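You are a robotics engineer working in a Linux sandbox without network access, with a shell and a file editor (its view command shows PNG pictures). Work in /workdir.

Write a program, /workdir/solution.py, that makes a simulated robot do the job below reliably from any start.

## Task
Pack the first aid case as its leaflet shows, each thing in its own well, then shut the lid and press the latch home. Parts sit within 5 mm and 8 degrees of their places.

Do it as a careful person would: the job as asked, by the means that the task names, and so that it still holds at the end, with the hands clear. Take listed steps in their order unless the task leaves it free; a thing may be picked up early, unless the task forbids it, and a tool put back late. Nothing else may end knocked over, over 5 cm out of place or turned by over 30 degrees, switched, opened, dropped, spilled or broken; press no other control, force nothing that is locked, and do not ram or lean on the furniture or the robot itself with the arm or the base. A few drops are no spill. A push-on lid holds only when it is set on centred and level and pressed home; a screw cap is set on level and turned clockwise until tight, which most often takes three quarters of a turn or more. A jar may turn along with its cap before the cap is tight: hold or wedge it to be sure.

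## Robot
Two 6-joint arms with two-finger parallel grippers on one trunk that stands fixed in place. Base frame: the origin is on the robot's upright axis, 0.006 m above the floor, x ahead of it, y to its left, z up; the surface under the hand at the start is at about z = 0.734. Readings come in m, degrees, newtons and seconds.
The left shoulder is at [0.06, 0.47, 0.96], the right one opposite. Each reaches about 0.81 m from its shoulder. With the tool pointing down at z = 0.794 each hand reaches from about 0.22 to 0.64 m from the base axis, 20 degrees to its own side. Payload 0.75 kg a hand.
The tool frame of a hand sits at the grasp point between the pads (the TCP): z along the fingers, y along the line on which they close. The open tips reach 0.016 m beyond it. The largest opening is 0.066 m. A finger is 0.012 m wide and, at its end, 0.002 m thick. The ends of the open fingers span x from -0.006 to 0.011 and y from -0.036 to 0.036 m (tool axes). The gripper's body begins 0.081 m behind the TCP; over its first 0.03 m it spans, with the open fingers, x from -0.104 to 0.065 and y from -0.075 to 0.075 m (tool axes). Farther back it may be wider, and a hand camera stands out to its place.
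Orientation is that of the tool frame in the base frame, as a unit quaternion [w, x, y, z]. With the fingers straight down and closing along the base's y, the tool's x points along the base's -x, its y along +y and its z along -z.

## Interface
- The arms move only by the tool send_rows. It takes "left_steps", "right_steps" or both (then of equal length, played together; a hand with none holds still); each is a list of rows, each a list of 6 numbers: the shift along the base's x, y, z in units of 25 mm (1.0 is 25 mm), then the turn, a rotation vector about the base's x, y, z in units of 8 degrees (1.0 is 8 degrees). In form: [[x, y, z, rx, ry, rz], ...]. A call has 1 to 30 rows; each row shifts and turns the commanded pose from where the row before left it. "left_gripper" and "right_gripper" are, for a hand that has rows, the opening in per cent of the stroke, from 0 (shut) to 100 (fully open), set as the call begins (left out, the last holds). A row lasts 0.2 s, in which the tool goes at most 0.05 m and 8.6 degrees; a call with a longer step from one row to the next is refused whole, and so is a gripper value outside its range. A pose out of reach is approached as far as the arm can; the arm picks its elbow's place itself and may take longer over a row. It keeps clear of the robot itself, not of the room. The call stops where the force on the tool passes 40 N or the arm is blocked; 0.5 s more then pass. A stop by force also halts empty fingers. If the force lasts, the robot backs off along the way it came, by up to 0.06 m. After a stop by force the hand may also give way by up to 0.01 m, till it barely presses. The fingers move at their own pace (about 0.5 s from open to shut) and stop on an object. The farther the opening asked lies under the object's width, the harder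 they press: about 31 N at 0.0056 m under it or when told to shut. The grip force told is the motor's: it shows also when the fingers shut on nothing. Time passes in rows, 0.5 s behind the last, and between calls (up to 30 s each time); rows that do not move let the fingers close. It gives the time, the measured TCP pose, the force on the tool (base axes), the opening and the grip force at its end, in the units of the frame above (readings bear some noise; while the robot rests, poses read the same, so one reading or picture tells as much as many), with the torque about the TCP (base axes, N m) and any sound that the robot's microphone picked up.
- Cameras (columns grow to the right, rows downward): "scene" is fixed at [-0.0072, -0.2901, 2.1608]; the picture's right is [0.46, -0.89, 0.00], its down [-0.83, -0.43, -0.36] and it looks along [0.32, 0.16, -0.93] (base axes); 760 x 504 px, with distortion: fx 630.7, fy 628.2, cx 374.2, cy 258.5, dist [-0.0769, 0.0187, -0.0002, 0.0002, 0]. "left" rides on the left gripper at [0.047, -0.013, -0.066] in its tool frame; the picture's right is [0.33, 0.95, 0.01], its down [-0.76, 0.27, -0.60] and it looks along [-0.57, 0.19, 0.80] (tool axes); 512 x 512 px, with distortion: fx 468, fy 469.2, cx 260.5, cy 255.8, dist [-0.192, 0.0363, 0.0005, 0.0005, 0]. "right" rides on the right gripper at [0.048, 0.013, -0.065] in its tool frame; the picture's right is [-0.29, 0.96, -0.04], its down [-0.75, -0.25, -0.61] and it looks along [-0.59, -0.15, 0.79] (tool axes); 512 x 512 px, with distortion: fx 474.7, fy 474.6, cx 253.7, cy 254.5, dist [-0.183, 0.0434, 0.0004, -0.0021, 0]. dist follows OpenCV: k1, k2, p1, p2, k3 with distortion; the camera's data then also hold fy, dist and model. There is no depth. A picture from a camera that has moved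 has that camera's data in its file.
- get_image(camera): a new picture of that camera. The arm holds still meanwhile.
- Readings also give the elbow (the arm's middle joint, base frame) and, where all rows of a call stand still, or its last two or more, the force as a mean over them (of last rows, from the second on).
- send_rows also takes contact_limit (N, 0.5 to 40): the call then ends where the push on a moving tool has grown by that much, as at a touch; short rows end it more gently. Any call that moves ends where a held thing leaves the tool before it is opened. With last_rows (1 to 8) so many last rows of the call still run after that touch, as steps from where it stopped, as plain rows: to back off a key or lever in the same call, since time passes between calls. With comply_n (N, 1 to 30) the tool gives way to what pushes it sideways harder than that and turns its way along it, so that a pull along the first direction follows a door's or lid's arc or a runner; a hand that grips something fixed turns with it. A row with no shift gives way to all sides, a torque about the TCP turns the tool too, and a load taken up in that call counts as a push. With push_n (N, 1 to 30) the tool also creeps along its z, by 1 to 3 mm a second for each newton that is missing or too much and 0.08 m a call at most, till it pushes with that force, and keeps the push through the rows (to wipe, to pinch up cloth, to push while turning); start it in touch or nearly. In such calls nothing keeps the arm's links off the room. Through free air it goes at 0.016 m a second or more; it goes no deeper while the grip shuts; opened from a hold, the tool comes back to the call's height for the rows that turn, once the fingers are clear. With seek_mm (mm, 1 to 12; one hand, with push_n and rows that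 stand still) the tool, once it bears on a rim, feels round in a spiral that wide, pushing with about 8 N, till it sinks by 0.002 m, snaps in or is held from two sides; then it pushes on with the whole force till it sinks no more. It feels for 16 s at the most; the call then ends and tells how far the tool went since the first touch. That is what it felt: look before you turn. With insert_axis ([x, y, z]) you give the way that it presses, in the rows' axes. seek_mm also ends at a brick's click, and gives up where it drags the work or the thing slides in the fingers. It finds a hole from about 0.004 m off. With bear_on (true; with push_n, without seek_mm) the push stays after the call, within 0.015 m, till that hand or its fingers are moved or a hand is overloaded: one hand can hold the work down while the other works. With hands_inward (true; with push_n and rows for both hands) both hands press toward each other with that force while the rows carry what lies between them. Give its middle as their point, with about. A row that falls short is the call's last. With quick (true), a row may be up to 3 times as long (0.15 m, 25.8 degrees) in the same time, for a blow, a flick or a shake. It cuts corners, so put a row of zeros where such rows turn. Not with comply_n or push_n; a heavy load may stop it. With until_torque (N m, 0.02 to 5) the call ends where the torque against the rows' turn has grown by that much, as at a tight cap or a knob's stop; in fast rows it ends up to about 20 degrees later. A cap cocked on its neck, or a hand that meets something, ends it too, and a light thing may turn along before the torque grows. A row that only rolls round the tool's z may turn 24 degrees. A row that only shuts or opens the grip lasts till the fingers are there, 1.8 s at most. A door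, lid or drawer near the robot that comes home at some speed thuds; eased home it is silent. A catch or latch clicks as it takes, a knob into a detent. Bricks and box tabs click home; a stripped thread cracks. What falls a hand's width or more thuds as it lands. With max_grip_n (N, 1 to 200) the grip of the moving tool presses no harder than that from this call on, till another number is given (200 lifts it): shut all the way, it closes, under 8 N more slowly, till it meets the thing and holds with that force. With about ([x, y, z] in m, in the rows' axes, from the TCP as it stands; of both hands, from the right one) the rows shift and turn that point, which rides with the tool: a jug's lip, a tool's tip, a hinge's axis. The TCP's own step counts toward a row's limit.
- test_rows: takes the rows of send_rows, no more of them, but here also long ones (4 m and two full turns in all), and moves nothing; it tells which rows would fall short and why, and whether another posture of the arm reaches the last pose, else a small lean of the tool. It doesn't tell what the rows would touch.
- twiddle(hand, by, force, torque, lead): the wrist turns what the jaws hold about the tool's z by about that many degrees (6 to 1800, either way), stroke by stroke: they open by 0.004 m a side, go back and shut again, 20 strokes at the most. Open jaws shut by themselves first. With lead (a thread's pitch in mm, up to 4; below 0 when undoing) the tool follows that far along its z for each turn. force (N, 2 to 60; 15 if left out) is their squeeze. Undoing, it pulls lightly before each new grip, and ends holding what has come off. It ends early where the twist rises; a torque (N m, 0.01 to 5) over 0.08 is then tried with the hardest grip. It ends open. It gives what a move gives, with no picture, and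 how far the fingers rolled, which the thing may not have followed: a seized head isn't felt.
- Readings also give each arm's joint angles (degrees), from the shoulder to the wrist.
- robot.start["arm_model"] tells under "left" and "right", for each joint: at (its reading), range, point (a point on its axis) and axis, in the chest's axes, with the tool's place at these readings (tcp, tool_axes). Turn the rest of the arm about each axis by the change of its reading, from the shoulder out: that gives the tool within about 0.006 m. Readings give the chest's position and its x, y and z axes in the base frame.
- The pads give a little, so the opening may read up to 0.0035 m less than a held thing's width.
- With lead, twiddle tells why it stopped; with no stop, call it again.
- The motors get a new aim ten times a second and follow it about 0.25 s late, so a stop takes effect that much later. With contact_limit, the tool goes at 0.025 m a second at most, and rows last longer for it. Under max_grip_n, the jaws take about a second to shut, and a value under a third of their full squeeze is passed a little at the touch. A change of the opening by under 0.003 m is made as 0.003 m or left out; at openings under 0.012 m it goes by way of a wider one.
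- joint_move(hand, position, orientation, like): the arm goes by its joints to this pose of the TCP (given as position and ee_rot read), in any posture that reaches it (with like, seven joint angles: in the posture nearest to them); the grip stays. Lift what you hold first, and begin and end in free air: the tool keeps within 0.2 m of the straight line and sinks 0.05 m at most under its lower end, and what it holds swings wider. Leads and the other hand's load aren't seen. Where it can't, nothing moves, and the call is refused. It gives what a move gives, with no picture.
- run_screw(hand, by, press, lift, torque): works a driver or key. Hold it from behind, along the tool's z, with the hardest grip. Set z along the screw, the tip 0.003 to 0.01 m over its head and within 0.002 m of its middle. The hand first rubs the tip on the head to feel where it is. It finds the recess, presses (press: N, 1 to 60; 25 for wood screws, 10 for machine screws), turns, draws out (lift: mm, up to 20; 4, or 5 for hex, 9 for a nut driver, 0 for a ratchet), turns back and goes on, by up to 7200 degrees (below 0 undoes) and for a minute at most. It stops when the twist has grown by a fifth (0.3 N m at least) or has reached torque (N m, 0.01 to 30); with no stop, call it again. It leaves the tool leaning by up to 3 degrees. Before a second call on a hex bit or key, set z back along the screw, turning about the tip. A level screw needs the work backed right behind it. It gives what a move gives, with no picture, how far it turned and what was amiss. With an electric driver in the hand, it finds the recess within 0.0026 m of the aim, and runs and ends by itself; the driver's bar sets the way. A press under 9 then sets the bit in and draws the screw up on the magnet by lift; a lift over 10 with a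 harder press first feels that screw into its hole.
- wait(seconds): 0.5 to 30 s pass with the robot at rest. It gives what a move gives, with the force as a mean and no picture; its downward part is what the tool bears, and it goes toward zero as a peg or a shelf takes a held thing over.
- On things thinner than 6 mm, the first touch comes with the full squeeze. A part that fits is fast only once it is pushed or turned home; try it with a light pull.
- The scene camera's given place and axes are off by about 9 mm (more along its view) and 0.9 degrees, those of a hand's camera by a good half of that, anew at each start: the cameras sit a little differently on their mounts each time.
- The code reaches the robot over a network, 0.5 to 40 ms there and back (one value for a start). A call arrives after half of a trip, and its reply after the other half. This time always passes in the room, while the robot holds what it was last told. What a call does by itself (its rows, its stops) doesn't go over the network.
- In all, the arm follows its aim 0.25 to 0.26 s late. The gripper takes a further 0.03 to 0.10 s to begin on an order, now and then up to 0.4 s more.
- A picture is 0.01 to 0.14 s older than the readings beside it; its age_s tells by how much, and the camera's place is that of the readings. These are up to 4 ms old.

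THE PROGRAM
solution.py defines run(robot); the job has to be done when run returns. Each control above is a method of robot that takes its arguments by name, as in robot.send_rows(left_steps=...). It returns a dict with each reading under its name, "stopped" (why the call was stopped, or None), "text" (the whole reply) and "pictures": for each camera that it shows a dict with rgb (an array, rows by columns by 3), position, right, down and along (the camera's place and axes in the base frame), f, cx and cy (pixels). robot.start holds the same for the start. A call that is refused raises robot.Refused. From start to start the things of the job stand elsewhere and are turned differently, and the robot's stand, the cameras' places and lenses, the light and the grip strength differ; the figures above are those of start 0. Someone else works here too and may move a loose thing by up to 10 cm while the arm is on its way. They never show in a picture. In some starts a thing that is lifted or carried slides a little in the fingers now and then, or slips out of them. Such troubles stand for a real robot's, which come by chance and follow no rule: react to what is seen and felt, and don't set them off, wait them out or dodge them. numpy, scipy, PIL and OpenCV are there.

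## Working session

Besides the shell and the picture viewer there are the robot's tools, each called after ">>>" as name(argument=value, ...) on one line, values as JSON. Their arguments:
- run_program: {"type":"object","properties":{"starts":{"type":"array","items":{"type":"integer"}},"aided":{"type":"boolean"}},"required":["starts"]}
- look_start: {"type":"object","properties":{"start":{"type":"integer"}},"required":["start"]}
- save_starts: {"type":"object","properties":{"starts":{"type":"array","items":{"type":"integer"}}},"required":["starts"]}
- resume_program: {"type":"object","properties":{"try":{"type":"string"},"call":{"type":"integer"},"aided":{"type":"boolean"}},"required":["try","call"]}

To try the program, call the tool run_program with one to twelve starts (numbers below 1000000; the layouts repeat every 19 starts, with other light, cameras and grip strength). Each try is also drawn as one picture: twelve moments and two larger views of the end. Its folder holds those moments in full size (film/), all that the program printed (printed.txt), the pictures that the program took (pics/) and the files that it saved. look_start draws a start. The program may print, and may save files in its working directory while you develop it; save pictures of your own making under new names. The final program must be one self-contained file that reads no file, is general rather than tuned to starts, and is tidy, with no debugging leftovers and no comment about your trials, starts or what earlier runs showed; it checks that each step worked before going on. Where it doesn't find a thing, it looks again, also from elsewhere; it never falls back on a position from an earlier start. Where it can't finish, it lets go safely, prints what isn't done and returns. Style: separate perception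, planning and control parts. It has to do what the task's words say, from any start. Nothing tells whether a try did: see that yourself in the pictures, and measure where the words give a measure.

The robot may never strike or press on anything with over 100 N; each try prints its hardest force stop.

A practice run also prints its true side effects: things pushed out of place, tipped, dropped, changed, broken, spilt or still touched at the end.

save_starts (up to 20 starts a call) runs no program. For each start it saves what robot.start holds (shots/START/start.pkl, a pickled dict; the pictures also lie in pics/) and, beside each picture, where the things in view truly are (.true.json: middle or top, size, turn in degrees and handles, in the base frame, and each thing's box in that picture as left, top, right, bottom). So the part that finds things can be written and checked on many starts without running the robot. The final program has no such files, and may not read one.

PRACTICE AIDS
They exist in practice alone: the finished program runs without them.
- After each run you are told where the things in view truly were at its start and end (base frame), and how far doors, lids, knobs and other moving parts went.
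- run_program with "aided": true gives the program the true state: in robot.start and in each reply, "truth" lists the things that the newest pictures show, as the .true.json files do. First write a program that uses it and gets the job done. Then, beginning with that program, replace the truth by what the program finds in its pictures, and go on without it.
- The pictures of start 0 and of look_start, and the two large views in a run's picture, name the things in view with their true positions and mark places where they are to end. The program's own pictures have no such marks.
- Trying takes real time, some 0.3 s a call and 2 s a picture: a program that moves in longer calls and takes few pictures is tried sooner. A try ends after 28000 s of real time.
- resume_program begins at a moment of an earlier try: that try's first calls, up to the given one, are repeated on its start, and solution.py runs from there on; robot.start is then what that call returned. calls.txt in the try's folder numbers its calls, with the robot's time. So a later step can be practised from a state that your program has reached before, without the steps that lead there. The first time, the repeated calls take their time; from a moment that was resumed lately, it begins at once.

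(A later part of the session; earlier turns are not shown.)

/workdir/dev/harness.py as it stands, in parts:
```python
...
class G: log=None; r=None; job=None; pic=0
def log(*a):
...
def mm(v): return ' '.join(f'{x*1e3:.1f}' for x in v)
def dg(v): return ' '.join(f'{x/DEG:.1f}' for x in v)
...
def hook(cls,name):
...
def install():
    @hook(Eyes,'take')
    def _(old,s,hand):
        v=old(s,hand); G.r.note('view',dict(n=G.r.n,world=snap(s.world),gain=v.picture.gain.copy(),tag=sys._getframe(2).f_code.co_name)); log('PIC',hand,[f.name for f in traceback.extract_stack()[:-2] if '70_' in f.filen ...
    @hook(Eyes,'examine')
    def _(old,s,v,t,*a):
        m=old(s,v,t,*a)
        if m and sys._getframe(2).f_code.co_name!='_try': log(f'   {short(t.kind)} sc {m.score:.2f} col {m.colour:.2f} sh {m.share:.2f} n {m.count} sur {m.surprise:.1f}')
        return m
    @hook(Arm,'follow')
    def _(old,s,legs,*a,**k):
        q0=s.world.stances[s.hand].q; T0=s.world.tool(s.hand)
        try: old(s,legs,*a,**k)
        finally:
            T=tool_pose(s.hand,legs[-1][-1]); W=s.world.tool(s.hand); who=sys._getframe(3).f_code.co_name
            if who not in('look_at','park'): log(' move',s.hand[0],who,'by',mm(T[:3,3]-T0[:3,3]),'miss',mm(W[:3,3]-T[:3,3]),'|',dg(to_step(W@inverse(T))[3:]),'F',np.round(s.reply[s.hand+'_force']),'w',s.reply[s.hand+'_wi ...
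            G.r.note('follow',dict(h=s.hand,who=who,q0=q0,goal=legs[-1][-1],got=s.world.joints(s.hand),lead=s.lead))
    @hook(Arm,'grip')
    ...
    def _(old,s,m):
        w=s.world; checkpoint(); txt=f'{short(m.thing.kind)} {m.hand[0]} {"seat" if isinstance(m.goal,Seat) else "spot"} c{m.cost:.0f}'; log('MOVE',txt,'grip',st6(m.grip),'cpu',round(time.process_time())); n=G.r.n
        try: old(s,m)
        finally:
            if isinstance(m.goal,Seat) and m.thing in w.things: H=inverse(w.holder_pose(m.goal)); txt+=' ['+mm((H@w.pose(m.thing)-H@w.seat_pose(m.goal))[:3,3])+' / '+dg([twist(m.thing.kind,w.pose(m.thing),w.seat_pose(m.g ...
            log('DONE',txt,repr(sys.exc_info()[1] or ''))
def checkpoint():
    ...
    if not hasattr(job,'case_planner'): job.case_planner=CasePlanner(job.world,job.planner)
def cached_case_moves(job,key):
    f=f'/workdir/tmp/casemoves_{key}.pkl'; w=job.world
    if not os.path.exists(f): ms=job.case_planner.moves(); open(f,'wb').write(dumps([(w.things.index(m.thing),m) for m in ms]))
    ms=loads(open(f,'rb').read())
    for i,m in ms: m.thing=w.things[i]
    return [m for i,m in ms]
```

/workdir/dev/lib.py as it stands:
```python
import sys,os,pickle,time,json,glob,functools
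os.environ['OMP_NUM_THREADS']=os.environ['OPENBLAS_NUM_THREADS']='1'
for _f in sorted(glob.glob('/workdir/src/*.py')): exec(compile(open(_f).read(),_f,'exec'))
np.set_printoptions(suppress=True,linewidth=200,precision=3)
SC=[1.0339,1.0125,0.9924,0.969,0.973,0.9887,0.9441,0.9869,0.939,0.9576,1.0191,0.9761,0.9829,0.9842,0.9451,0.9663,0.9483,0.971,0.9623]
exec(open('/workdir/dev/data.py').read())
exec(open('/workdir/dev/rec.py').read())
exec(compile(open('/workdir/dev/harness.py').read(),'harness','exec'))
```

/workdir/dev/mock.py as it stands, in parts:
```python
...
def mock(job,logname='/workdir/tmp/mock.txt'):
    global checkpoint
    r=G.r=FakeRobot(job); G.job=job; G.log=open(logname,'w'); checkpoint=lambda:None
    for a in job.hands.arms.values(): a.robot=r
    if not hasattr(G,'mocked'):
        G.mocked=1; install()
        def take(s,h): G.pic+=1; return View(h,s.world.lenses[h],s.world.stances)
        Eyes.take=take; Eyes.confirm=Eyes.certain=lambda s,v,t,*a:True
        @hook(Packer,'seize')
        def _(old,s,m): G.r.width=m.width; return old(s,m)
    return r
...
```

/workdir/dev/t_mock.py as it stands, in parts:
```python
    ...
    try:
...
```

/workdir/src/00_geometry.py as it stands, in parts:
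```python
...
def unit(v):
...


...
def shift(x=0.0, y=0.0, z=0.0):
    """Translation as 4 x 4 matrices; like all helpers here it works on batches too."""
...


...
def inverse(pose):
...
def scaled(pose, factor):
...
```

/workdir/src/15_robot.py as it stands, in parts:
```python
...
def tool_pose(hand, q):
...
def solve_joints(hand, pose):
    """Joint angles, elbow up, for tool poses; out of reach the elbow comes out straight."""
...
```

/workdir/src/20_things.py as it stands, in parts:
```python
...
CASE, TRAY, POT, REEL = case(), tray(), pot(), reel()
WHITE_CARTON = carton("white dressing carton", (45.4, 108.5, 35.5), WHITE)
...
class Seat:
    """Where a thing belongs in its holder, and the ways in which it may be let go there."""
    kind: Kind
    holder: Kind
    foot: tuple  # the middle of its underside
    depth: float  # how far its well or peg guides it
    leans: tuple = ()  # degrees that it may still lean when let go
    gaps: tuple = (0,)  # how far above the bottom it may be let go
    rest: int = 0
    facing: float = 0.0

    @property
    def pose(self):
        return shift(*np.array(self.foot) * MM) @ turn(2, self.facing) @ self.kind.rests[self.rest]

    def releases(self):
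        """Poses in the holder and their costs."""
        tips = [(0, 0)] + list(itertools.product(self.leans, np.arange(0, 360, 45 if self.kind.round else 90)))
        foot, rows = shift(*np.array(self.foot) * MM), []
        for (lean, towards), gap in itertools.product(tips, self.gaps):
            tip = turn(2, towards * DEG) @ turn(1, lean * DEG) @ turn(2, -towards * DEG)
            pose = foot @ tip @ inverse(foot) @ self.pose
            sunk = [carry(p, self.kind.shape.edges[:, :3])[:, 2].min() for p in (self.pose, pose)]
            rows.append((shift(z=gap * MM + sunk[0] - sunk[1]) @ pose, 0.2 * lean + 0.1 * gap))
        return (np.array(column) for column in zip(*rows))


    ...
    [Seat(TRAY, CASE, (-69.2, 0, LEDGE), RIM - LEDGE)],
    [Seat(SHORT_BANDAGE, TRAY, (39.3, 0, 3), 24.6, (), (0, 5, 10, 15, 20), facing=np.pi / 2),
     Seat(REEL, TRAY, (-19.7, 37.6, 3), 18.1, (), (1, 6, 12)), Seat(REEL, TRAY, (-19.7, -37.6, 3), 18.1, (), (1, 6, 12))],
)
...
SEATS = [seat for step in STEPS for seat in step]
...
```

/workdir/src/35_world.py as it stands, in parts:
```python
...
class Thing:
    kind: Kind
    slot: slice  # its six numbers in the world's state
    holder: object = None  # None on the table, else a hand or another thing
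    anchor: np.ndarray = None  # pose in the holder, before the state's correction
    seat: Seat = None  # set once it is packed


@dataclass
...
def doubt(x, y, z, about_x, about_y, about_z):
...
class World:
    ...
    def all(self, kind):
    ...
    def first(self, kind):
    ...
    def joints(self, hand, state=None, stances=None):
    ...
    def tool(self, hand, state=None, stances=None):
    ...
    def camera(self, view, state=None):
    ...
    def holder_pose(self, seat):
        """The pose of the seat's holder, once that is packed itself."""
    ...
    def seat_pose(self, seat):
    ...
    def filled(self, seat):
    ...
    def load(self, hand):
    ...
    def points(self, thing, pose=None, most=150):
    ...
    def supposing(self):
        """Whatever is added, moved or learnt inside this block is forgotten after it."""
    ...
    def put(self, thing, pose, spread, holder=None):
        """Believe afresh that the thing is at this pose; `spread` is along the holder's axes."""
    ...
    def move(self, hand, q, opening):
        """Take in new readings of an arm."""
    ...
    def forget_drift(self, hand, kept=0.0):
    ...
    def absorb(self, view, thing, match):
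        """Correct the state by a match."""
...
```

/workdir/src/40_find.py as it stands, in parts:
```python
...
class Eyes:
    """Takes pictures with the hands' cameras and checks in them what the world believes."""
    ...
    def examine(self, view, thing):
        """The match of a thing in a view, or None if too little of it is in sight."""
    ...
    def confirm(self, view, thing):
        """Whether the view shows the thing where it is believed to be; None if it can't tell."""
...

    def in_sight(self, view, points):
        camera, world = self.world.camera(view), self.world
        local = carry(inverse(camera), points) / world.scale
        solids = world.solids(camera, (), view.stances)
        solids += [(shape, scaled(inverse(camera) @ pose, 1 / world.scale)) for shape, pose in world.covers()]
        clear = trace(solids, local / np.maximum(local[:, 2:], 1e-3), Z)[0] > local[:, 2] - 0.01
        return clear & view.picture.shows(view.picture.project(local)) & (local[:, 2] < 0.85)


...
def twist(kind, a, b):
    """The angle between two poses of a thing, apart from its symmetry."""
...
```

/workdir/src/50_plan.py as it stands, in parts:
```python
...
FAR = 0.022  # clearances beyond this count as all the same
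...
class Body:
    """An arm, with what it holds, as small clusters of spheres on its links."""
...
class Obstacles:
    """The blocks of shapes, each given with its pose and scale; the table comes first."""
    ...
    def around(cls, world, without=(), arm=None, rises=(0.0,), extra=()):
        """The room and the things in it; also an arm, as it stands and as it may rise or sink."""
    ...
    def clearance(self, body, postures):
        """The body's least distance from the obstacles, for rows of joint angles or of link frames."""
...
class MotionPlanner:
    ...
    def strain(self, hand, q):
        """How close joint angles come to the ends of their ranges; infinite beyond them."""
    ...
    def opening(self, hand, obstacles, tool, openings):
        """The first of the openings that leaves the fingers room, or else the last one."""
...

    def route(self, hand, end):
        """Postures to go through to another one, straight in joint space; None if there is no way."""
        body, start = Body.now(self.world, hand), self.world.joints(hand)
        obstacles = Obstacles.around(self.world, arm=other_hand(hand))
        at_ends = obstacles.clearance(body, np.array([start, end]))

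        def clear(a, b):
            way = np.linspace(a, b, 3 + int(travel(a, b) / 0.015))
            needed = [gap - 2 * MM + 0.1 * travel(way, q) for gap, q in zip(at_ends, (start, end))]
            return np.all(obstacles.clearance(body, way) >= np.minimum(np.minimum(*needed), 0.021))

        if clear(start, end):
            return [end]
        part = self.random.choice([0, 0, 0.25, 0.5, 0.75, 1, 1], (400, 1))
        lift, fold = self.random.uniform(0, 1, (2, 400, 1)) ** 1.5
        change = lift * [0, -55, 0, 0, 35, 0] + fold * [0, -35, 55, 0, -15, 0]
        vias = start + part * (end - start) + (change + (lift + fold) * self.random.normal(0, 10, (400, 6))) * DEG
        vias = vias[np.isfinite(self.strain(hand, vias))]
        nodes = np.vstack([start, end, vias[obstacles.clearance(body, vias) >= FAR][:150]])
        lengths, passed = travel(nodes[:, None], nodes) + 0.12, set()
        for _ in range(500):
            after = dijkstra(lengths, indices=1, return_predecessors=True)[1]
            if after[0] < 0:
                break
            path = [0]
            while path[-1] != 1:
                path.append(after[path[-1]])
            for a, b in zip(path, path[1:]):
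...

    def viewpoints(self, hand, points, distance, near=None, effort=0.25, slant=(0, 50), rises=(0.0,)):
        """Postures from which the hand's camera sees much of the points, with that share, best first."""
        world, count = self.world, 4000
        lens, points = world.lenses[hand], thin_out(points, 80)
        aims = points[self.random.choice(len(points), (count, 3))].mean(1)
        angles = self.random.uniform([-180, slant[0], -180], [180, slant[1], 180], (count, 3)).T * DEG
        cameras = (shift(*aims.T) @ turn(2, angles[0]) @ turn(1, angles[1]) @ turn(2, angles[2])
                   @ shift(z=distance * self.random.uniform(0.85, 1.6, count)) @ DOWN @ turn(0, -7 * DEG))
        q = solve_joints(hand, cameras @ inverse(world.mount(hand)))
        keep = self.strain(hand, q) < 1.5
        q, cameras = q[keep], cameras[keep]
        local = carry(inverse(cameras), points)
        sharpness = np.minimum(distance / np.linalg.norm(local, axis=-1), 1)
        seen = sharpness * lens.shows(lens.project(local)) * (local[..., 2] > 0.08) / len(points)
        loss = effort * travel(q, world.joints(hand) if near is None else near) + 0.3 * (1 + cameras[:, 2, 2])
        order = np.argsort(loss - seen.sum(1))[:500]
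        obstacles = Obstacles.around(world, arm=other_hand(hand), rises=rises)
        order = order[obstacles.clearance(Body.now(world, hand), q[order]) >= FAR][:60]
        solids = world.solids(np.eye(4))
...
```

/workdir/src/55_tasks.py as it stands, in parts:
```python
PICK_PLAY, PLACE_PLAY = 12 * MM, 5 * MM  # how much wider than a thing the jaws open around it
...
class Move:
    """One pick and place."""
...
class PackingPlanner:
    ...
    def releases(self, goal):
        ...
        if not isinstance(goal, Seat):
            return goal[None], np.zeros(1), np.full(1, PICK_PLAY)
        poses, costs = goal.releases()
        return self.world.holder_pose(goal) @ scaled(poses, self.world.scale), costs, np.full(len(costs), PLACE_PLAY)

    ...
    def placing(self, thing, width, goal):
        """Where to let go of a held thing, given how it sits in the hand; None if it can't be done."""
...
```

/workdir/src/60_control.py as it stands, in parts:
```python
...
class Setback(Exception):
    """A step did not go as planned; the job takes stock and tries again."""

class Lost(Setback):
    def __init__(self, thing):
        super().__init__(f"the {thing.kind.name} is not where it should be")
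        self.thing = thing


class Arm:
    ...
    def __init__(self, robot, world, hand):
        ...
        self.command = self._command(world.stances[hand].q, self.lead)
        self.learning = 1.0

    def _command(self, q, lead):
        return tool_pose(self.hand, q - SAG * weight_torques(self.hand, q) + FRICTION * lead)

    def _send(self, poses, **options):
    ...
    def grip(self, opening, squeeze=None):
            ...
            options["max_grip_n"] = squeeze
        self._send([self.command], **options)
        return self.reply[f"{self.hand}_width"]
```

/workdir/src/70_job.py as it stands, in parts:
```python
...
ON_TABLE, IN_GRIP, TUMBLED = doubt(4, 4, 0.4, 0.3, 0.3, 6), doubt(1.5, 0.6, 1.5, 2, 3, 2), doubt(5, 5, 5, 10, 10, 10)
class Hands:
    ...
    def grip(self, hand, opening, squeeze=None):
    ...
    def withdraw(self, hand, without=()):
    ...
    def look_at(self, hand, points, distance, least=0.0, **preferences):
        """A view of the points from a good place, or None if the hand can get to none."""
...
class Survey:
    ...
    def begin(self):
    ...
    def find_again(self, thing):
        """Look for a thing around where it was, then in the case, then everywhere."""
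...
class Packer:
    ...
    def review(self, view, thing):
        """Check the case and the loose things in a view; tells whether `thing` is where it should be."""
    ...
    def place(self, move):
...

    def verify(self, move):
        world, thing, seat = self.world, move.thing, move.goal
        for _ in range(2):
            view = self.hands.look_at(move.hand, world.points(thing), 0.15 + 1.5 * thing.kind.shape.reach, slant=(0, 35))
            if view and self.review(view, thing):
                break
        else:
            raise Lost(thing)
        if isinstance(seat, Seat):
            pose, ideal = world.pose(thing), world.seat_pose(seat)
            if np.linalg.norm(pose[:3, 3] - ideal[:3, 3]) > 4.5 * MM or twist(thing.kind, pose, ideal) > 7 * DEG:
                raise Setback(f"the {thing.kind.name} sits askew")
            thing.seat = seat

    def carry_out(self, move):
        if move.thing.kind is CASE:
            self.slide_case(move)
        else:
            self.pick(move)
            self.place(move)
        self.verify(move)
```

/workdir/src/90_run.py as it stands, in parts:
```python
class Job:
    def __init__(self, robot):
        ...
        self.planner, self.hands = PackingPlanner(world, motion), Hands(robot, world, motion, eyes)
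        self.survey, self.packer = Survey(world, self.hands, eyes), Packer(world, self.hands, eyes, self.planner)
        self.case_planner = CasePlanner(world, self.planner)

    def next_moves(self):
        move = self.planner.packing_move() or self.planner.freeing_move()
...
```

>>> resume_program(try="010_start1", call=71)

```text
start 1: the program ran to its end; ended at 329 s after 46 calls; force stops 0; side effects: none; picture: runs/012_start1/film.png
truly, at the start (base frame, m): first aid case middle [0.46, -0.057, 0.784], turned -80.0 degrees; white dressing carton middle [0.505, -0.453, 0.754], turned 130.0 degrees; purple lozenge carton middle [0.364, 0.341, 0.761], turned -84.0 degrees; yellow plaster carton middle [0.547, 0.125, 0.775], turned 77.0 degrees; small saline bottle middle [0.421, 0.17, 0.795], turned 67.0 degrees; small antiseptic bottle middle [0.28, 0.094, 0.795], turned 39.0 degrees; red balm pot middle [0.525, -0.284, 0.758], turned 18.0 degrees; long crepe bandage middle [0.46, 0.305, 0.75]; long crepe bandage middle [0.26, 0.269, 0.75]; long crepe bandage middle [0.589, 0.304, 0.75]; lift out tray middle [0.401, -0.305, 0.75], turned -85.0 degrees; short crepe bandage middle [0.357, 0.263, 0.748]; plaster tape reel middle [0.565, -0.363, 0.749], turned -148.0 degrees; plaster tape reel middle [0.634, -0.154, 0.749], turned -99.0 degrees; case lid middle [0.601, -0.032, 0.907], turned to 110.0 degrees (shut 0.0, open 110.0); green latch middle [0.615, -0.029, 1.007], turned to 70.0 degrees (shut 0.0, open 80.0)
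truly, at the end (base frame, m): first aid case middle [0.404, -0.041, 0.784], turned -102.0 degrees; white dressing carton middle [0.423, 0.049, 0.759], turned -103.0 degrees; purple lozenge carton middle [0.364, 0.341, 0.761], turned -84.0 degrees; yellow plaster carton middle [0.547, 0.125, 0.775], turned 77.0 degrees; small saline bottle middle [0.421, 0.17, 0.795], turned 67.0 degrees; small antiseptic bottle middle [0.28, 0.094, 0.795], turned 39.0 degrees; red balm pot middle [0.525, -0.284, 0.758], turned 18.0 degrees; long crepe bandage middle [0.46, 0.305, 0.75]; long crepe bandage middle [0.26, 0.269, 0.75]; long crepe bandage middle [0.589, 0.304, 0.75]; lift out tray middle [0.401, -0.305, 0.75], turned -85.0 degrees; short crepe bandage middle [0.357, 0.263, 0.748]; plaster tape reel middle [0.565, -0.363, 0.749], turned -148.0 degrees; plaster tape reel middle [0.634, -0.154, 0.749], turned -99.0 degrees; case lid middle [0.544, -0.072, 0.907], turned to 110.0 degrees (shut 0.0, open 110.0); green case handle middle [0.549, -0.075, 0.878], turned to 0.0 degrees (shut 0.0, open 90.0)
truly, parts that move: case lid turns from 0 (shut) to 110 (open) degrees: 110 at the start, 110 to 110 on the way, 110 at the end; green latch turns from 0 (shut) to 80 (open) degrees: 70 at the start, 70 to 70 on the way, 70 at the end; green case handle turns from 0 (shut) to 90 (open) degrees: 0 at the start, 0 to 0 on the way, 0 at the end
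Setback('the white dressing carton sits askew')
117 7
```

```bash
cd /workdir; grep -v "^\[[0-9]*\]    \(reel\|pot\|long\|tray\|anti\|sali\|yello\|short\)" runs/012_start1/log.txt | sed "s/'carry_out', //" | cut -c1-150 | head -80
```

```text
[71] MOVE case r spot c2 grip (-6.5 -4.4 71.4 | -116.4 -116.4 -20.5) cpu 1
[74] PIC right ['slide_case', 'seize', 'look_at']
[74]    case sc 0.77 col 0.90 sh 0.87 n 600 sur 0.6
[75]  grip r 14.5 -> 14.3 0.0 
[76]  move r seize by -65.3 22.1 -170.1 miss 0.3 1.7 3.9 | 0.4 -0.2 0.2 F [1. 2. 4.] w 0.0143  
[77]  move r seize by -0.3 -1.8 -18.9 miss 0.7 0.5 2.8 | 0.6 -0.1 0.1 F [1. 3. 4.] w 0.0143  
[78] PIC right ['slide_case', 'seize']
[78]    case sc 0.83 col 0.95 sh 0.15 n 393 sur 1.4
[79]  move r settle by -0.9 -0.7 -27.4 miss -0.1 -2.4 -2.9 | -0.6 0.2 0.0 F [ -8. -10.   2.] w 0.0143  
[80]  move r settle by 0.1 2.4 2.9 miss -0.1 1.8 0.2 | -0.0 -0.2 -0.2 F [ 1.  2. -5.] w 0.0143  
[81]  move r settle by 0.1 -1.8 -0.2 miss 0.1 0.3 -1.3 | 0.1 0.1 0.0 F [10. 14. -6.] w 0.0143  
[82]  grip r 0.0 -> 2.5 33.2 
[83]  move r slide_case by -57.7 22.1 -1.0 miss 4.6 -3.3 1.0 | -0.1 -0.3 0.8 F [ -0. -10.   1.] w 0.0028  
[84]  grip r 14.5 -> 14.6 0.1 
[85]  move r withdraw by -0.0 0.0 50.0 miss -1.6 -1.9 -2.1 | 0.1 0.2 -0.1 F [ 0.  1. -8.] w 0.0146  
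[86]  grip r 66.0 -> 66.0 0.1 
[88] PIC right ['verify', 'look_at']
[88]    case sc 0.72 col 0.92 sh 0.94 n 600 sur 0.8
[88] DONE case r spot c2 ''
[88] MOVE white r seat c7 grip (0.0 17.9 21.7 | 124.7 -124.7 5.4) cpu 3
[91] PIC right ['pick', 'seize', 'look_at']
[91]    white sc 0.61 col 0.93 sh 1.00 n 242 sur 1.3
[92]  grip r 66.0 -> 66.0 0.0 
[93]  move r seize by 38.1 1.4 -61.4 miss -0.3 -0.3 0.7 | 0.2 -0.1 -0.1 F [-0.  1.  5.] w 0.066  
[94]  move r seize by 0.3 0.2 -15.7 miss 0.3 -0.0 0.4 | 0.2 -0.2 -0.2 F [-0. -1.  4.] w 0.066  
[95] PIC right ['pick', 'seize']
[95]    white sc 0.75 col 0.92 sh 0.61 n 93 sur 1.5
[96]  move r settle by -0.1 0.8 -24.2 miss 1.5 -0.1 1.1 | 0.1 -0.3 0.0 F [-1. -0.  4.] w 0.066  
[97]  move r settle by -1.5 0.1 -1.1 miss -1.3 -0.5 -0.8 | 0.0 0.2 0.0 F [2. 0. 3.] w 0.066  
[98]  move r settle by 1.3 0.5 0.8 miss 0.2 0.4 0.5 | -0.2 0.1 -0.1 F [-8. -0.  2.] w 0.066  
[99]  grip r 0.0 -> 45.0 7.4 
[100]  move r withdraw by 0.0 0.0 30.0 miss -0.7 0.8 -2.7 | 0.2 0.0 0.2 F [ 0.  0. -8.] w 0.045  
[101] PIC right ['place', 'inspect_load']
[101]    white sc 0.65 col 0.91 sh 0.63 n 66 sur 1.4
[101]  load shift (-1.3 -0.4 0.2 | -1.0 -0.8 -1.2)
[103]  move r place by -115.1 481.2 24.8 miss 0.2 1.4 5.4 | 0.5 -0.6 0.1 F [-11. -17.   0.] w 0.045  
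[104] PIC right ['place', 'inspect_load']
[104]    white sc 0.59 col 0.86 sh 0.62 n 62 sur 2.3
[104]  load shift (0.1 0.2 -0.6 | 0.6 0.8 0.8)
[105]  move r place by 0.6 3.2 -17.4 miss 1.3 0.7 4.0 | 0.2 -0.5 -0.1 F [ -8. -12.   2.] w 0.045  
[106]  move r place by -1.2 -0.3 -11.5 miss -0.3 -0.3 0.4 | -0.2 0.2 -0.1 F [-1. -2.  4.] w 0.045  
[107] PIC right ['place', 'inspect_load']
[107]    white sc 0.56 col 0.85 sh 0.61 n 56 sur 0.5
[107]  load shift (-0.1 0.1 0.0 | 0.2 0.0 0.1)
[109] PIC left ['place', 'witness', 'look_at']
[109]    case sc 0.80 col 0.97 sh 0.17 n 258 sur 1.3
[109]    white sc 0.74 col 0.92 sh 0.62 n 145 sur 2.8
[109]  witness shift 1.3 1.2 0.2 | 0.2 0.3 -0.2
[110]  move r settle by -0.4 1.9 -0.5 miss -0.3 -0.6 0.2 | 0.2 -0.0 0.2 F [-11. -20.   1.] w 0.045  
[111]  move r lower by 0.3 0.6 -20.9 miss 0.4 0.8 1.1 | -0.0 -0.4 0.1 F [ -5. -10.   4.] w 0.045  
[111]  release at 2.8 0.3 5.6 12.1 tilt 13.1
[112]  grip r 50.8 -> 50.8 0.1 
[114]  move r withdraw by 0.0 -20.0 34.6 miss 0.2 0.4 -5.6 | -0.2 0.1 -0.0 F [11. 18. -5.] w 0.0508  
[115]  grip r 66.0 -> 66.0 0.2 
[117] PIC right ['verify', 'look_at']
[117]    case sc 0.72 col 0.98 sh 0.35 n 600 sur 1.2
[117]    white sc 0.77 col 0.99 sh 1.00 n 220 sur 2.7
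[117] DONE white r seat c7 [1.5 1.2 6.4 / 0.8] Setback('the white dressing carton sits askew')
[117] Traceback (most recent call last):
  File "solution.py", line 8, in run
    for m in job.next_moves(): job.packer.carry_out(m)
                               ~~~~~~~~~~~~~~~~~~~~^^^
  File "harness", line 23, in <lambda>
  File "harness", line 59, in _
  File "/workdir/src/70_job.py", line 333, in carry_out
    self.verify(move)
    ~~~~~~~~~~~^^^^^^
  File "/workdir/src/70_job.py", line 324, in verify
    raise Setback(f"the {thing.kind.name} sits askew")
<run_path>.Setback: the white dressing carton sits askew
```

```bash
cd /workdir; python3 dev/show.py -s520 012_start1 107 109 117:white
```

```text
(no output)
```

View /workdir/tmp/show.png

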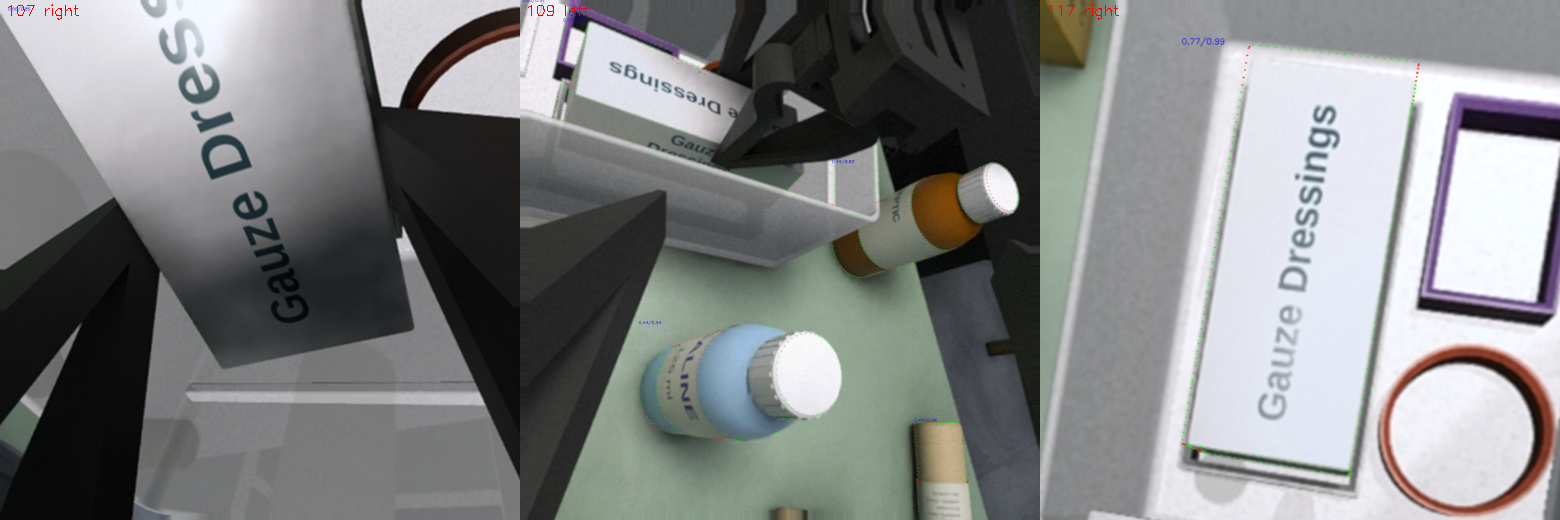

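```bash
cd /workdir; cat > tmp/a.py <<'E'
exec(open('/workdir/dev/lib.py').read()); exec(open('/workdir/dev/mock.py').read())
cnt=[0]; _d=dijkstra
def dijkstra(L,**k): cnt[0]+=1; cnt[1:]=[L]; return _d(L,**k)
@hook(MotionPlanner,'route')
def _(old,s,h,end):
    cnt[0]=0; t0=time.time(); r=old(s,h,end)
    if cnt[0]>30: L=cnt[1]; print(cnt[0],len(L),np.isinf(L[0]).sum(),np.isinf(L[1]).sum(),r and len(r),round(time.time()-t0,1),end='; ')
    return r
sys.argv[1:]=['010_start1','010_start2']
exec(open('dev/t_mock.py').read().split('\n',1)[1])
E
python3 tmp/a.py
```

```text
169 152 51 57 3 0.6; 107 152 58 24 3 0.3; 35 152 30 5 2 0.1; 40 152 25 15 2 0.2; 31 152 10 21 2 0.1; 45 152 38 7 2 0.1; 114 152 84 19 3 0.3; 148 152 75 32 3 0.5; 127 152 46 48 3 0.5; 122 152 38 47 3 0.5; 152 152 151 1 None 0.5; 010_start1 reel no free way for the arm ['carry_out', 'place', 'go']
010_start1 calls 262 rows 2715 pics 90 cpu 25
126 152 81 38 3 0.5; 378 152 109 80 3 1.8; 305 152 67 151 None 1.2; 010_start2 white no free way for the arm ['carry_out', 'place', 'go']
010_start2 calls 72 rows 662 pics 21 cpu 9
```

```bash
cd /workdir; python3 - <<'E'
s=open('src/50_plan.py').read()
s=s.replace("    def route(self, hand, end):\n        \"\"\"Postures to go through to another one, straight in joint space; None if there is no way.\"\"\"\n",
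"""    def route(self, hand, end):
        \"\"\"Postures to go through to another one, straight in joint space; None if there is no way.\"\"\"
        return next(filter(None, (self._route(hand, end, margin * MM) for margin in (21, 15, 10, 7))), None)

    def _route(self, hand, end, margin):
""")
s=s.replace("np.minimum(np.minimum(*needed), 0.021))","np.minimum(np.minimum(*needed), margin))")
s=s.replace("""        vias = vias[np.isfinite(self.strain(hand, vias))]
        nodes = np.vstack([start, end, vias[obstacles.clearance(body, vias) >= FAR][:150]])
""","""        nearby = shift(*self.random.normal(0.05 * Z, 0.07, (100, 3)).T)[:, None] @ tool_pose(hand, np.array([start, end]))
        vias = self.random.permutation(np.vstack([vias, *solve_joints(hand, nearby)]))
        vias = vias[np.isfinite(self.strain(hand, vias))]
        nodes = np.vstack([start, end, vias[obstacles.clearance(body, vias) > margin][:180]])
""")
open('src/50_plan.py','w').write(s)

s=open('src/40_find.py').read()
s=s.replace('''    def in_sight(self''','''    def suppose(self, views, thing, pose, spread):
        """How well the views show a thing near a pose in its holder, and where they put it there."""
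        world = self.world
        with world.supposing():
            world.put(thing, world.pose(thing.holder) @ pose, spread, thing.holder)
            marks = []
            for view in views + views[:-1]:
                world.forget_drift(view.hand)
                self.confirm(view, thing.holder)
                match = self.examine(view, thing)
                marks.append(match.score * min(match.colour / 0.7, 1) ** 2 if match else 0)
                if match:
                    world.absorb(view, thing, match)
            return np.mean(marks[-len(views):]), inverse(world.pose(thing.holder)) @ world.pose(thing)

    def in_sight(self''')
open('src/40_find.py','w').write(s)

s=open('src/70_job.py').read()
a=s.index("    def verify(self, move):"); b=s.index("    def carry_out(")
s=s[:a]+'''    def verify(self, move):
        thing = move.thing
        for _ in range(2):
            view = self.hands.look_at(move.hand, self.world.points(thing), 0.15 + 1.5 * thing.kind.shape.reach)
            if view and self.review(view, thing):
                return
        raise Lost(thing)

    def verify_seat(self, hand, thing, seat):
        """Weigh, in one view or more, whether the thing sits in its seat or askew."""
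        world, views = self.world, []
        ideal = scaled(seat.pose, world.scale)
        for _ in range(3):
            view = self.hands.look_at(hand, world.points(thing), 0.14 + 1.5 * thing.kind.shape.reach, slant=(10, 45),
                                      unlike=[world.camera(view)[:3, 3] for view in views])
            if not view:
                break
            views.append(view)
            self.review(view, thing.holder)
            seated, _ = self.eyes.suppose(views, thing, ideal, doubt(*seat.play, 0.7, 1, 1, 2))
            free, pose = self.eyes.suppose(views, thing, ideal, doubt(4, 4, 5, 5, 5, 5))
            close = np.linalg.norm((pose - ideal)[:3, 3]) < 4.5 * MM and twist(thing.kind, pose, ideal) < 7 * DEG
            if seated > 0.27 and seated > free * (0.8 if close or len(views) > 1 else 1):
                world.put(thing, world.seat_pose(seat), doubt(*seat.play, 0.7, 1, 1, 2), thing.holder)
                self.eyes.confirm(view, thing)
                thing.seat = seat
                return
        if not views or free < 0.35:
            raise Lost(thing)
        world.put(thing, world.holder_pose(seat) @ pose, doubt(1, 1, 1, 1, 1, 1), thing.holder)
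        if not close:
            raise Setback(f"the {thing.kind.name} sits askew")
        thing.seat = seat

'''+s[b:]
s=s.replace('''        self.verify(move)
''','''        if isinstance(move.goal, Seat):
            self.verify_seat(move.hand, move.thing, move.goal)
        else:
            self.verify(move)
''')
open('src/70_job.py','w').write(s)
s=open('src/20_things.py').read()
s=s.replace("    facing: float = 0.0\n","    facing: float = 0.0\n    play: tuple = (1.0, 1.0)\n").replace("facing=np.pi / 2)","facing=np.pi / 2, play=(3, 3))")
s=s.replace("Seat(REEL, TRAY, (-19.7, 37.6, 3), 18.1, (), (1, 6, 12)), Seat(REEL, TRAY, (-19.7, -37.6, 3), 18.1, (), (1, 6, 12))],","*(Seat(REEL, TRAY, (-19.7, y, 3), 18.1, (), (1, 6, 12)) for y in (37.6, -37.6))],")
open('src/20_things.py','w').write(s)
s=open('src/50_plan.py').read()
s=s.replace("slant=(0, 50), rises=(0.0,)):","slant=(0, 50), rises=(0.0,), unlike=()):")
s=s.replace("""        order = np.argsort(loss - seen.sum(1))[:500]
""","""        for place in unlike:
            parallax = np.linalg.norm(unit(cameras[:, :3, 3] - points.mean(0)) - unit(place - points.mean(0)), axis=1)
            loss += np.exp(-(parallax / 0.45) ** 2)
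        order = np.argsort(loss - seen.sum(1))[:500]
""")
open('src/50_plan.py','w').write(s)
s=open('dev/harness.py').read()
s=s.replace("co_name!='_try':","co_name not in('_try','suppose') and (t.holder or t.kind is CASE or m.score<.3 or m.surprise>4 or t is getattr(G,'thing',0)):")
s=s.replace("w=s.world; checkpoint(); txt=","w=s.world; checkpoint(); G.thing=m.thing; txt=")
s=s.replace("    @hook(Arm,'follow')","""    @hook(Eyes,'suppose')
    def _(old,s,V,t,p,sp):
        r=old(s,V,t,p,sp); log(f'   suppose {len(V)} {r[0]:.2f}',mm((r[1]-p)[:3,3]),dg([twist(t.kind,r[1],p)])); return r
    @hook(Arm,'follow')""").replace("and (t.holder or t.kind is CASE","and sys._getframe(3).f_code.co_name!='suppose' and (t.holder or t.kind is CASE")
s=s.replace("log('PIC',hand,[f.name for f in traceback.extract_stack()[:-2] if '70_' in f.filename or '80_' in f.filename][-3:])","log('PIC',hand[0],*[f.name for f in traceback.extract_stack()[:-2] if ('70_' in f.filename or '80_' in f.filename) and f.name!='look_at'][-2:])")
open('dev/harness.py','w').write(s)
E
(python3 dev/t_mock.py runs/010_start1 & python3 dev/t_mock.py runs/010_start2; wait) 2>&1 | tail -30
cat > solution.py <<'E'
exec(open('/workdir/dev/lib.py').read())
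def run(robot):
    job=begin(robot,('012_start1',117)); w=job.world
    try:
        job.packer.verify_seat('right',w.first(WHITE_CARTON),SEATS[0])
        while not all(w.filled(s) for s in SEATS):
            for m in job.next_moves(): job.packer.carry_out(m)
    except Exception as e: print(repr(e)[:100]); log(traceback.format_exc())
    checkpoint(); print(G.r.n,round(time.process_time()))
E
```

```text
       ~~~~~~~~~~~~~^^^^^^^^^^^^^^^^^^^^^^^^^^^^^^^^^^^^^^^^^^^^^^^^
  File "/workdir/src/40_find.py", line 121, in likeness
    agreement = view.classes[v, u, palette_odds(chroma(colour[seen])).argmax(1)] / 255
                ~~~~~~~~~~~~^^^^^^^^^^^^^^^^^^^^^^^^^^^^^^^^^^^^^^^^^^^^^^^^^^^^
TypeError: 'NoneType' object is not subscriptable
Traceback (most recent call last):
  File "/workdir/dev/t_mock.py", line 7, in <module>
    for m in job.next_moves(): job.packer.carry_out(m)
                               ~~~~~~~~~~~~~~~~~~~~^^^
  File "harness", line 23, in <lambda>
  File "harness", line 62, in _
  File "/workdir/src/70_job.py", line 354, in carry_out
    self.verify_seat(move.hand, move.thing, move.goal)
    ~~~~~~~~~~~~~~~~^^^^^^^^^^^^^^^^^^^^^^^^^^^^^^^^^^
  File "/workdir/src/70_job.py", line 332, in verify_seat
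    seated, _ = self.eyes.suppose(views, thing, ideal, doubt(*seat.play, 0.7, 1, 1, 2))
                ~~~~~~~~~~~~~~~~~^^^^^^^^^^^^^^^^^^^^^^^^^^^^^^^^^^^^^^^^^^^^^^^^^^^^^^
  File "harness", line 23, in <lambda>
  File "harness", line 36, in _
  File "/workdir/src/40_find.py", line 161, in suppose
    match = self.examine(view, thing)
  File "harness", line 23, in <lambda>
  File "harness", line 31, in _
  File "/workdir/src/40_find.py", line 126, in examine
    if self.likeness(view, thing, self.world.seen_from(view, thing))[0] < 0.06:
       ~~~~~~~~~~~~~^^^^^^^^^^^^^^^^^^^^^^^^^^^^^^^^^^^^^^^^^^^^^^^^
  File "/workdir/src/40_find.py", line 121, in likeness
    agreement = view.classes[v, u, palette_odds(chroma(colour[seen])).argmax(1)] / 255
                ~~~~~~~~~~~~^^^^^^^^^^^^^^^^^^^^^^^^^^^^^^^^^^^^^^^^^^^^^^^^^^^^
TypeError: 'NoneType' object is not subscriptable
```

>>> resume_program(try="012_start1", call=117)

```text
start 1: the program ran to its end; ended at 349 s after 6 calls; force stops 0; side effects: none; picture: runs/013_start1/film.png
truly, at the start (base frame, m): first aid case middle [0.46, -0.057, 0.784], turned -80.0 degrees; white dressing carton middle [0.505, -0.453, 0.754], turned 130.0 degrees; purple lozenge carton middle [0.364, 0.341, 0.761], turned -84.0 degrees; yellow plaster carton middle [0.547, 0.125, 0.775], turned 77.0 degrees; small saline bottle middle [0.421, 0.17, 0.795], turned 67.0 degrees; small antiseptic bottle middle [0.28, 0.094, 0.795], turned 39.0 degrees; red balm pot middle [0.525, -0.284, 0.758], turned 18.0 degrees; long crepe bandage middle [0.46, 0.305, 0.75]; long crepe bandage middle [0.26, 0.269, 0.75]; long crepe bandage middle [0.589, 0.304, 0.75]; lift out tray middle [0.401, -0.305, 0.75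], turned -85.0 degrees; short crepe bandage middle [0.357, 0.263, 0.748]; plaster tape reel middle [0.565, -0.363, 0.749], turned -148.0 degrees; plaster tape reel middle [0.634, -0.154, 0.749], turned -99.0 degrees; case lid middle [0.601, -0.032, 0.907], turned to 110.0 degrees (shut 0.0, open 110.0); green latch middle [0.615, -0.029, 1.007], turned to 70.0 degrees (shut 0.0, open 80.0)
truly, at the end (base frame, m): first aid case middle [0.404, -0.041, 0.784], turned -102.0 degrees; white dressing carton middle [0.423, 0.049, 0.759], turned -103.0 degrees; purple lozenge carton middle [0.349, 0.394, 0.761], turned -82.0 degrees; yellow plaster carton middle [0.547, 0.125, 0.775], turned 77.0 degrees; small saline bottle middle [0.421, 0.17, 0.795], turned 67.0 degrees; small antiseptic bottle middle [0.28, 0.094, 0.795], turned 39.0 degrees; red balm pot middle [0.525, -0.284, 0.758], turned 18.0 degrees; long crepe bandage middle [0.46, 0.305, 0.75]; long crepe bandage middle [0.26, 0.269, 0.75]; long crepe bandage middle [0.589, 0.304, 0.75]; lift out tray middle [0.401, -0.305, 0.75], turned -85.0 degrees; short crepe bandage middle [0.357, 0.263, 0.748]; plaster tape reel middle [0.565, -0.363, 0.749], turned -148.0 degrees; plaster tape reel middle [0.634, -0.154, 0.749], turned -99.0 degrees; green plug middle [0.481, 0.599, 0.743], turned 144.0 degrees; green plug middle [0.491, 0.7, 0.743], turned 162.0 degrees
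truly, parts that move: case lid turns from 0 (shut) to 110 (open) degrees: 110 at the start, 110 to 110 on the way, 110 at the end; green latch turns from 0 (shut) to 80 (open) degrees: 70 at the start, 70 to 70 on the way, 70 at the end; green case handle turns from 0 (shut) to 90 (open) degrees: 0 at the start, 0 to 0 on the way, 0 at the end
Lost('the purple lozenge carton is not where it should be')
123 3
```

```bash
cd /workdir; python3 - <<'E'
s=open('src/35_world.py').read()
s=s.replace("    seat: Seat = None  # set once it is packed\n","    seat: Seat = None  # set once it is packed\n    astray: bool = False  # it has to be looked for\n")
open('src/35_world.py','w').write(s)
s=open('src/60_control.py').read()
s=s.replace('''class Lost(Setback):
    def __init__(self, thing):
        super().__init__(f"the {thing.kind.name} is not where it should be")
        self.thing = thing
''','''def lost(thing):
    thing.astray = True
    return Setback(f"the {thing.kind.name} is not where it should be")
''')
s=s.replace("        self.learning = 1.0\n\n","        self.learning = 1.0\n        self.gripped = None  # the width at which the jaws shut\n\n",1)
s=s.replace('''        self._send([self.command], **options)
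        return self.reply[f"{self.hand}_width"]
''','''        self.gripped = None if opening else STROKE
        self._send([self.command], **options)
        self.gripped = None if opening else self.world.stances[self.hand].opening
        return self.world.stances[self.hand].opening

    def holds(self):
        return self.gripped is not None and self.world.stances[self.hand].opening > max(self.gripped - 10 * MM, MM)
''')
open('src/60_control.py','w').write(s)
s=open('src/55_tasks.py').read()
s=s.replace("            return goal[None], np.zeros(1), np.full(1, PICK_PLAY)\n","            poses = goal.reshape(-1, 4, 4)\n            return poses, np.zeros(len(poses)), np.full(len(poses), PICK_PLAY)\n")
open('src/55_tasks.py','w').write(s)
s=open('src/70_job.py').read()
s=s.replace("raise Lost(","raise lost(")
s=s.replace('''    def carry_out(self, move):''','''    def free(self, hand):
        """After a setback: put down what the hand holds, and bring it out into the open."""
        world, hands, thing = self.world, self.hands, self.world.load(hand)
        width = world.stances[hand].opening
        if thing and hands.arms[hand].holds():
            for rests in (thing.kind.rests[:1], thing.kind.rests):
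                spots = self.planner.spots(thing, Obstacles.around(world), rests)
                goal = self.planner.placing(thing, width, spots) if len(spots) else None
                if goal is not None:
                    move = Move(thing, hand, None, None, width, goal, 0.0)
                    self.place(move)
                    return self.verify(move)
            raise Setback(f"there is no place to put the {thing.kind.name} down")
        if thing:
            world.put(thing, world.pose(thing), ON_TABLE)
            thing.astray = True
        astray = [thing for thing in world.things if thing.astray and thing.kind is not CASE]
        obstacles = Obstacles.around(world, astray)
        if hands.arms[hand].gripped is not None:
            hands.grip(hand, hands.motion.opening(hand, obstacles, world.tool(hand), width + np.array([16, 12, 8]) * MM))
        if obstacles.clearance(Body.now(world, hand), world.joints(hand)[None])[0] < 0.015:
            hands.withdraw(hand, astray)

    def carry_out(self, move):''')
open('src/70_job.py','w').write(s)
s=open('src/90_run.py').read()
s+='''
    def persist(self, step):
        """Run a step till it goes through, putting things right after each setback."""
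        while True:
            try:
                for hand in HANDS:
                    self.packer.free(hand)
                for thing in [thing for thing in self.world.things if thing.astray]:
                    self.survey.find_again(thing)
                return step()
            except Setback as setback:
                self.setbacks += 1
                if self.setbacks > PATIENCE:
                    raise
                print(f"Trying again: {setback}.")

    def pack(self):
        while not all(self.world.filled(seat) for seat in SEATS):
            for move in self.next_moves():
                self.packer.carry_out(move)
'''
s="PATIENCE = 25\n\n\n"+s.replace("self.planner)\n\n","self.planner)\n        self.setbacks = 0\n\n",1)
open('src/90_run.py','w').write(s)
s=open('dev/harness.py').read()
s=s.replace("def cached_case","    job.setbacks=0\n    for a in job.hands.arms.values(): a.gripped=getattr(a,'gripped',None)\ndef cached_case")
open('dev/harness.py','w').write(s)
s=open('dev/mock.py').read()
s=s.replace("Eyes.take=take;","Eyes.take=take; Eyes.suppose=lambda s,V,t,p,sp:(.7,p);")
open('dev/mock.py','w').write(s)
E
(python3 dev/t_mock.py runs/010_start1 & python3 dev/t_mock.py runs/010_start2; wait) 2>&1 | tail -10
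cat > solution.py <<'E'
exec(open('/workdir/dev/lib.py').read())
PATIENCE=3
def run(robot):
    job=begin(robot,('013_start1',123)); w=job.world
    try:
        w.first(PURPLE_CARTON).astray=True
        job.persist(job.pack)
    except Exception as e: print(repr(e)[:100]); log(traceback.format_exc())
    checkpoint(); print(G.r.n,round(time.process_time()))
E
head -12 runs/013_start1/log.txt
```

```text
010_start1 calls 270 rows 2808 pics 93 cpu 29
010_start2 calls 325 rows 3435 pics 108 cpu 37
[120] PIC r verify_seat
[120]    case sc 0.81 col 0.97 sh 0.69 n 600 sur 1.8
[120]    suppose 1 0.74 1.1 1.6 -1.1 0.3
[120]    suppose 1 0.70 1.5 2.0 -1.8 0.7
[120]    white sc 0.75 col 0.98 sh 1.00 n 280 sur 2.6
[120] MOVE purpl l seat c5 grip (0.0 18.8 23.6 | 124.7 -124.7 5.4) cpu 2
[123] PIC l pick seize
[123]    purpl sc 0.05 col 0.00 sh 1.00 n 190 sur 0.8
[123] DONE purpl l seat c5 [-328.0 -153.1 -6.1 / 19.0] Lost('the purple lozenge carton is not where it should be')
[123] Traceback (most recent call last):
  File "solution.py", line 7, in run
    for m in job.next_moves(): job.packer.carry_out(m)
```

>>> resume_program(try="013_start1", call=123)

```text
start 1: the program ran to its end; ended at 587 s after 118 calls; force stops 0; side effects: none; picture: runs/014_start1/film.png
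truly, at the start (base frame, m): first aid case middle [0.46, -0.057, 0.784], turned -80.0 degrees; white dressing carton middle [0.505, -0.453, 0.754], turned 130.0 degrees; purple lozenge carton middle [0.364, 0.341, 0.761], turned -84.0 degrees; yellow plaster carton middle [0.547, 0.125, 0.775], turned 77.0 degrees; small saline bottle middle [0.421, 0.17, 0.795], turned 67.0 degrees; small antiseptic bottle middle [0.28, 0.094, 0.795], turned 39.0 degrees; red balm pot middle [0.525, -0.284, 0.758], turned 18.0 degrees; long crepe bandage middle [0.46, 0.305, 0.75]; long crepe bandage middle [0.26, 0.269, 0.75]; long crepe bandage middle [0.589, 0.304, 0.75]; lift out tray middle [0.401, -0.305, 0.75], turned -85.0 degrees; short crepe bandage middle [0.357, 0.263, 0.748]; plaster tape reel middle [0.565, -0.363, 0.749], turned -148.0 degrees; plaster tape reel middle [0.634, -0.154, 0.749], turned -99.0 degrees; case lid middle [0.601, -0.032, 0.907], turned to 110.0 degrees (shut 0.0, open 110.0); green latch middle [0.615, -0.029, 1.007], turned to 70.0 degrees (shut 0.0, open 80.0)
truly, at the end (base frame, m): first aid case middle [0.404, -0.041, 0.784], turned -102.0 degrees; white dressing carton middle [0.423, 0.049, 0.759], turned -103.0 degrees; purple lozenge carton middle [0.442, -0.011, 0.766], turned 77.0 degrees; yellow plaster carton middle [0.547, 0.125, 0.775], turned 77.0 degrees; small saline bottle middle [0.421, 0.17, 0.795], turned 67.0 degrees; small antiseptic bottle middle [0.28, 0.094, 0.795], turned 39.0 degrees; red balm pot middle [0.375, 0.003, 0.764], turned -29.0 degrees; long crepe bandage middle [0.26, 0.269, 0.75]; long crepe bandage middle [0.589, 0.304, 0.75]; lift out tray middle [0.401, -0.305, 0.75], turned -85.0 degrees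; short crepe bandage middle [0.357, 0.263, 0.748]; plaster tape reel middle [0.565, -0.363, 0.749], turned -148.0 degrees; plaster tape reel middle [0.634, -0.154, 0.749], turned -99.0 degrees; green case handle middle [0.549, -0.075, 0.878], turned to 0.0 degrees (shut 0.0, open 90.0); case lid middle [0.544, -0.072, 0.907], turned to 110.0 degrees (shut 0.0, open 110.0); green latch middle [0.558, -0.075, 1.007], turned to 70.0 degrees (shut 0.0, open 80.0)
truly, parts that move: case lid turns from 0 (shut) to 110 (open) degrees: 110 at the start, 110 to 110 on the way, 110 at the end; green latch turns from 0 (shut) to 80 (open) degrees: 70 at the start, 70 to 70 on the way, 70 at the end; green case handle turns from 0 (shut) to 90 (open) degrees: 0 at the start, 0 to 0 on the way, 0 at the end
Trying again: the yellow plaster carton is not where it should be.
Trying again: the yellow plaster carton is not where it should be.
Trying again: the yellow plaster carton is not where it should be.
Setback('the yellow plaster carton is not where it should be')
241 23
```

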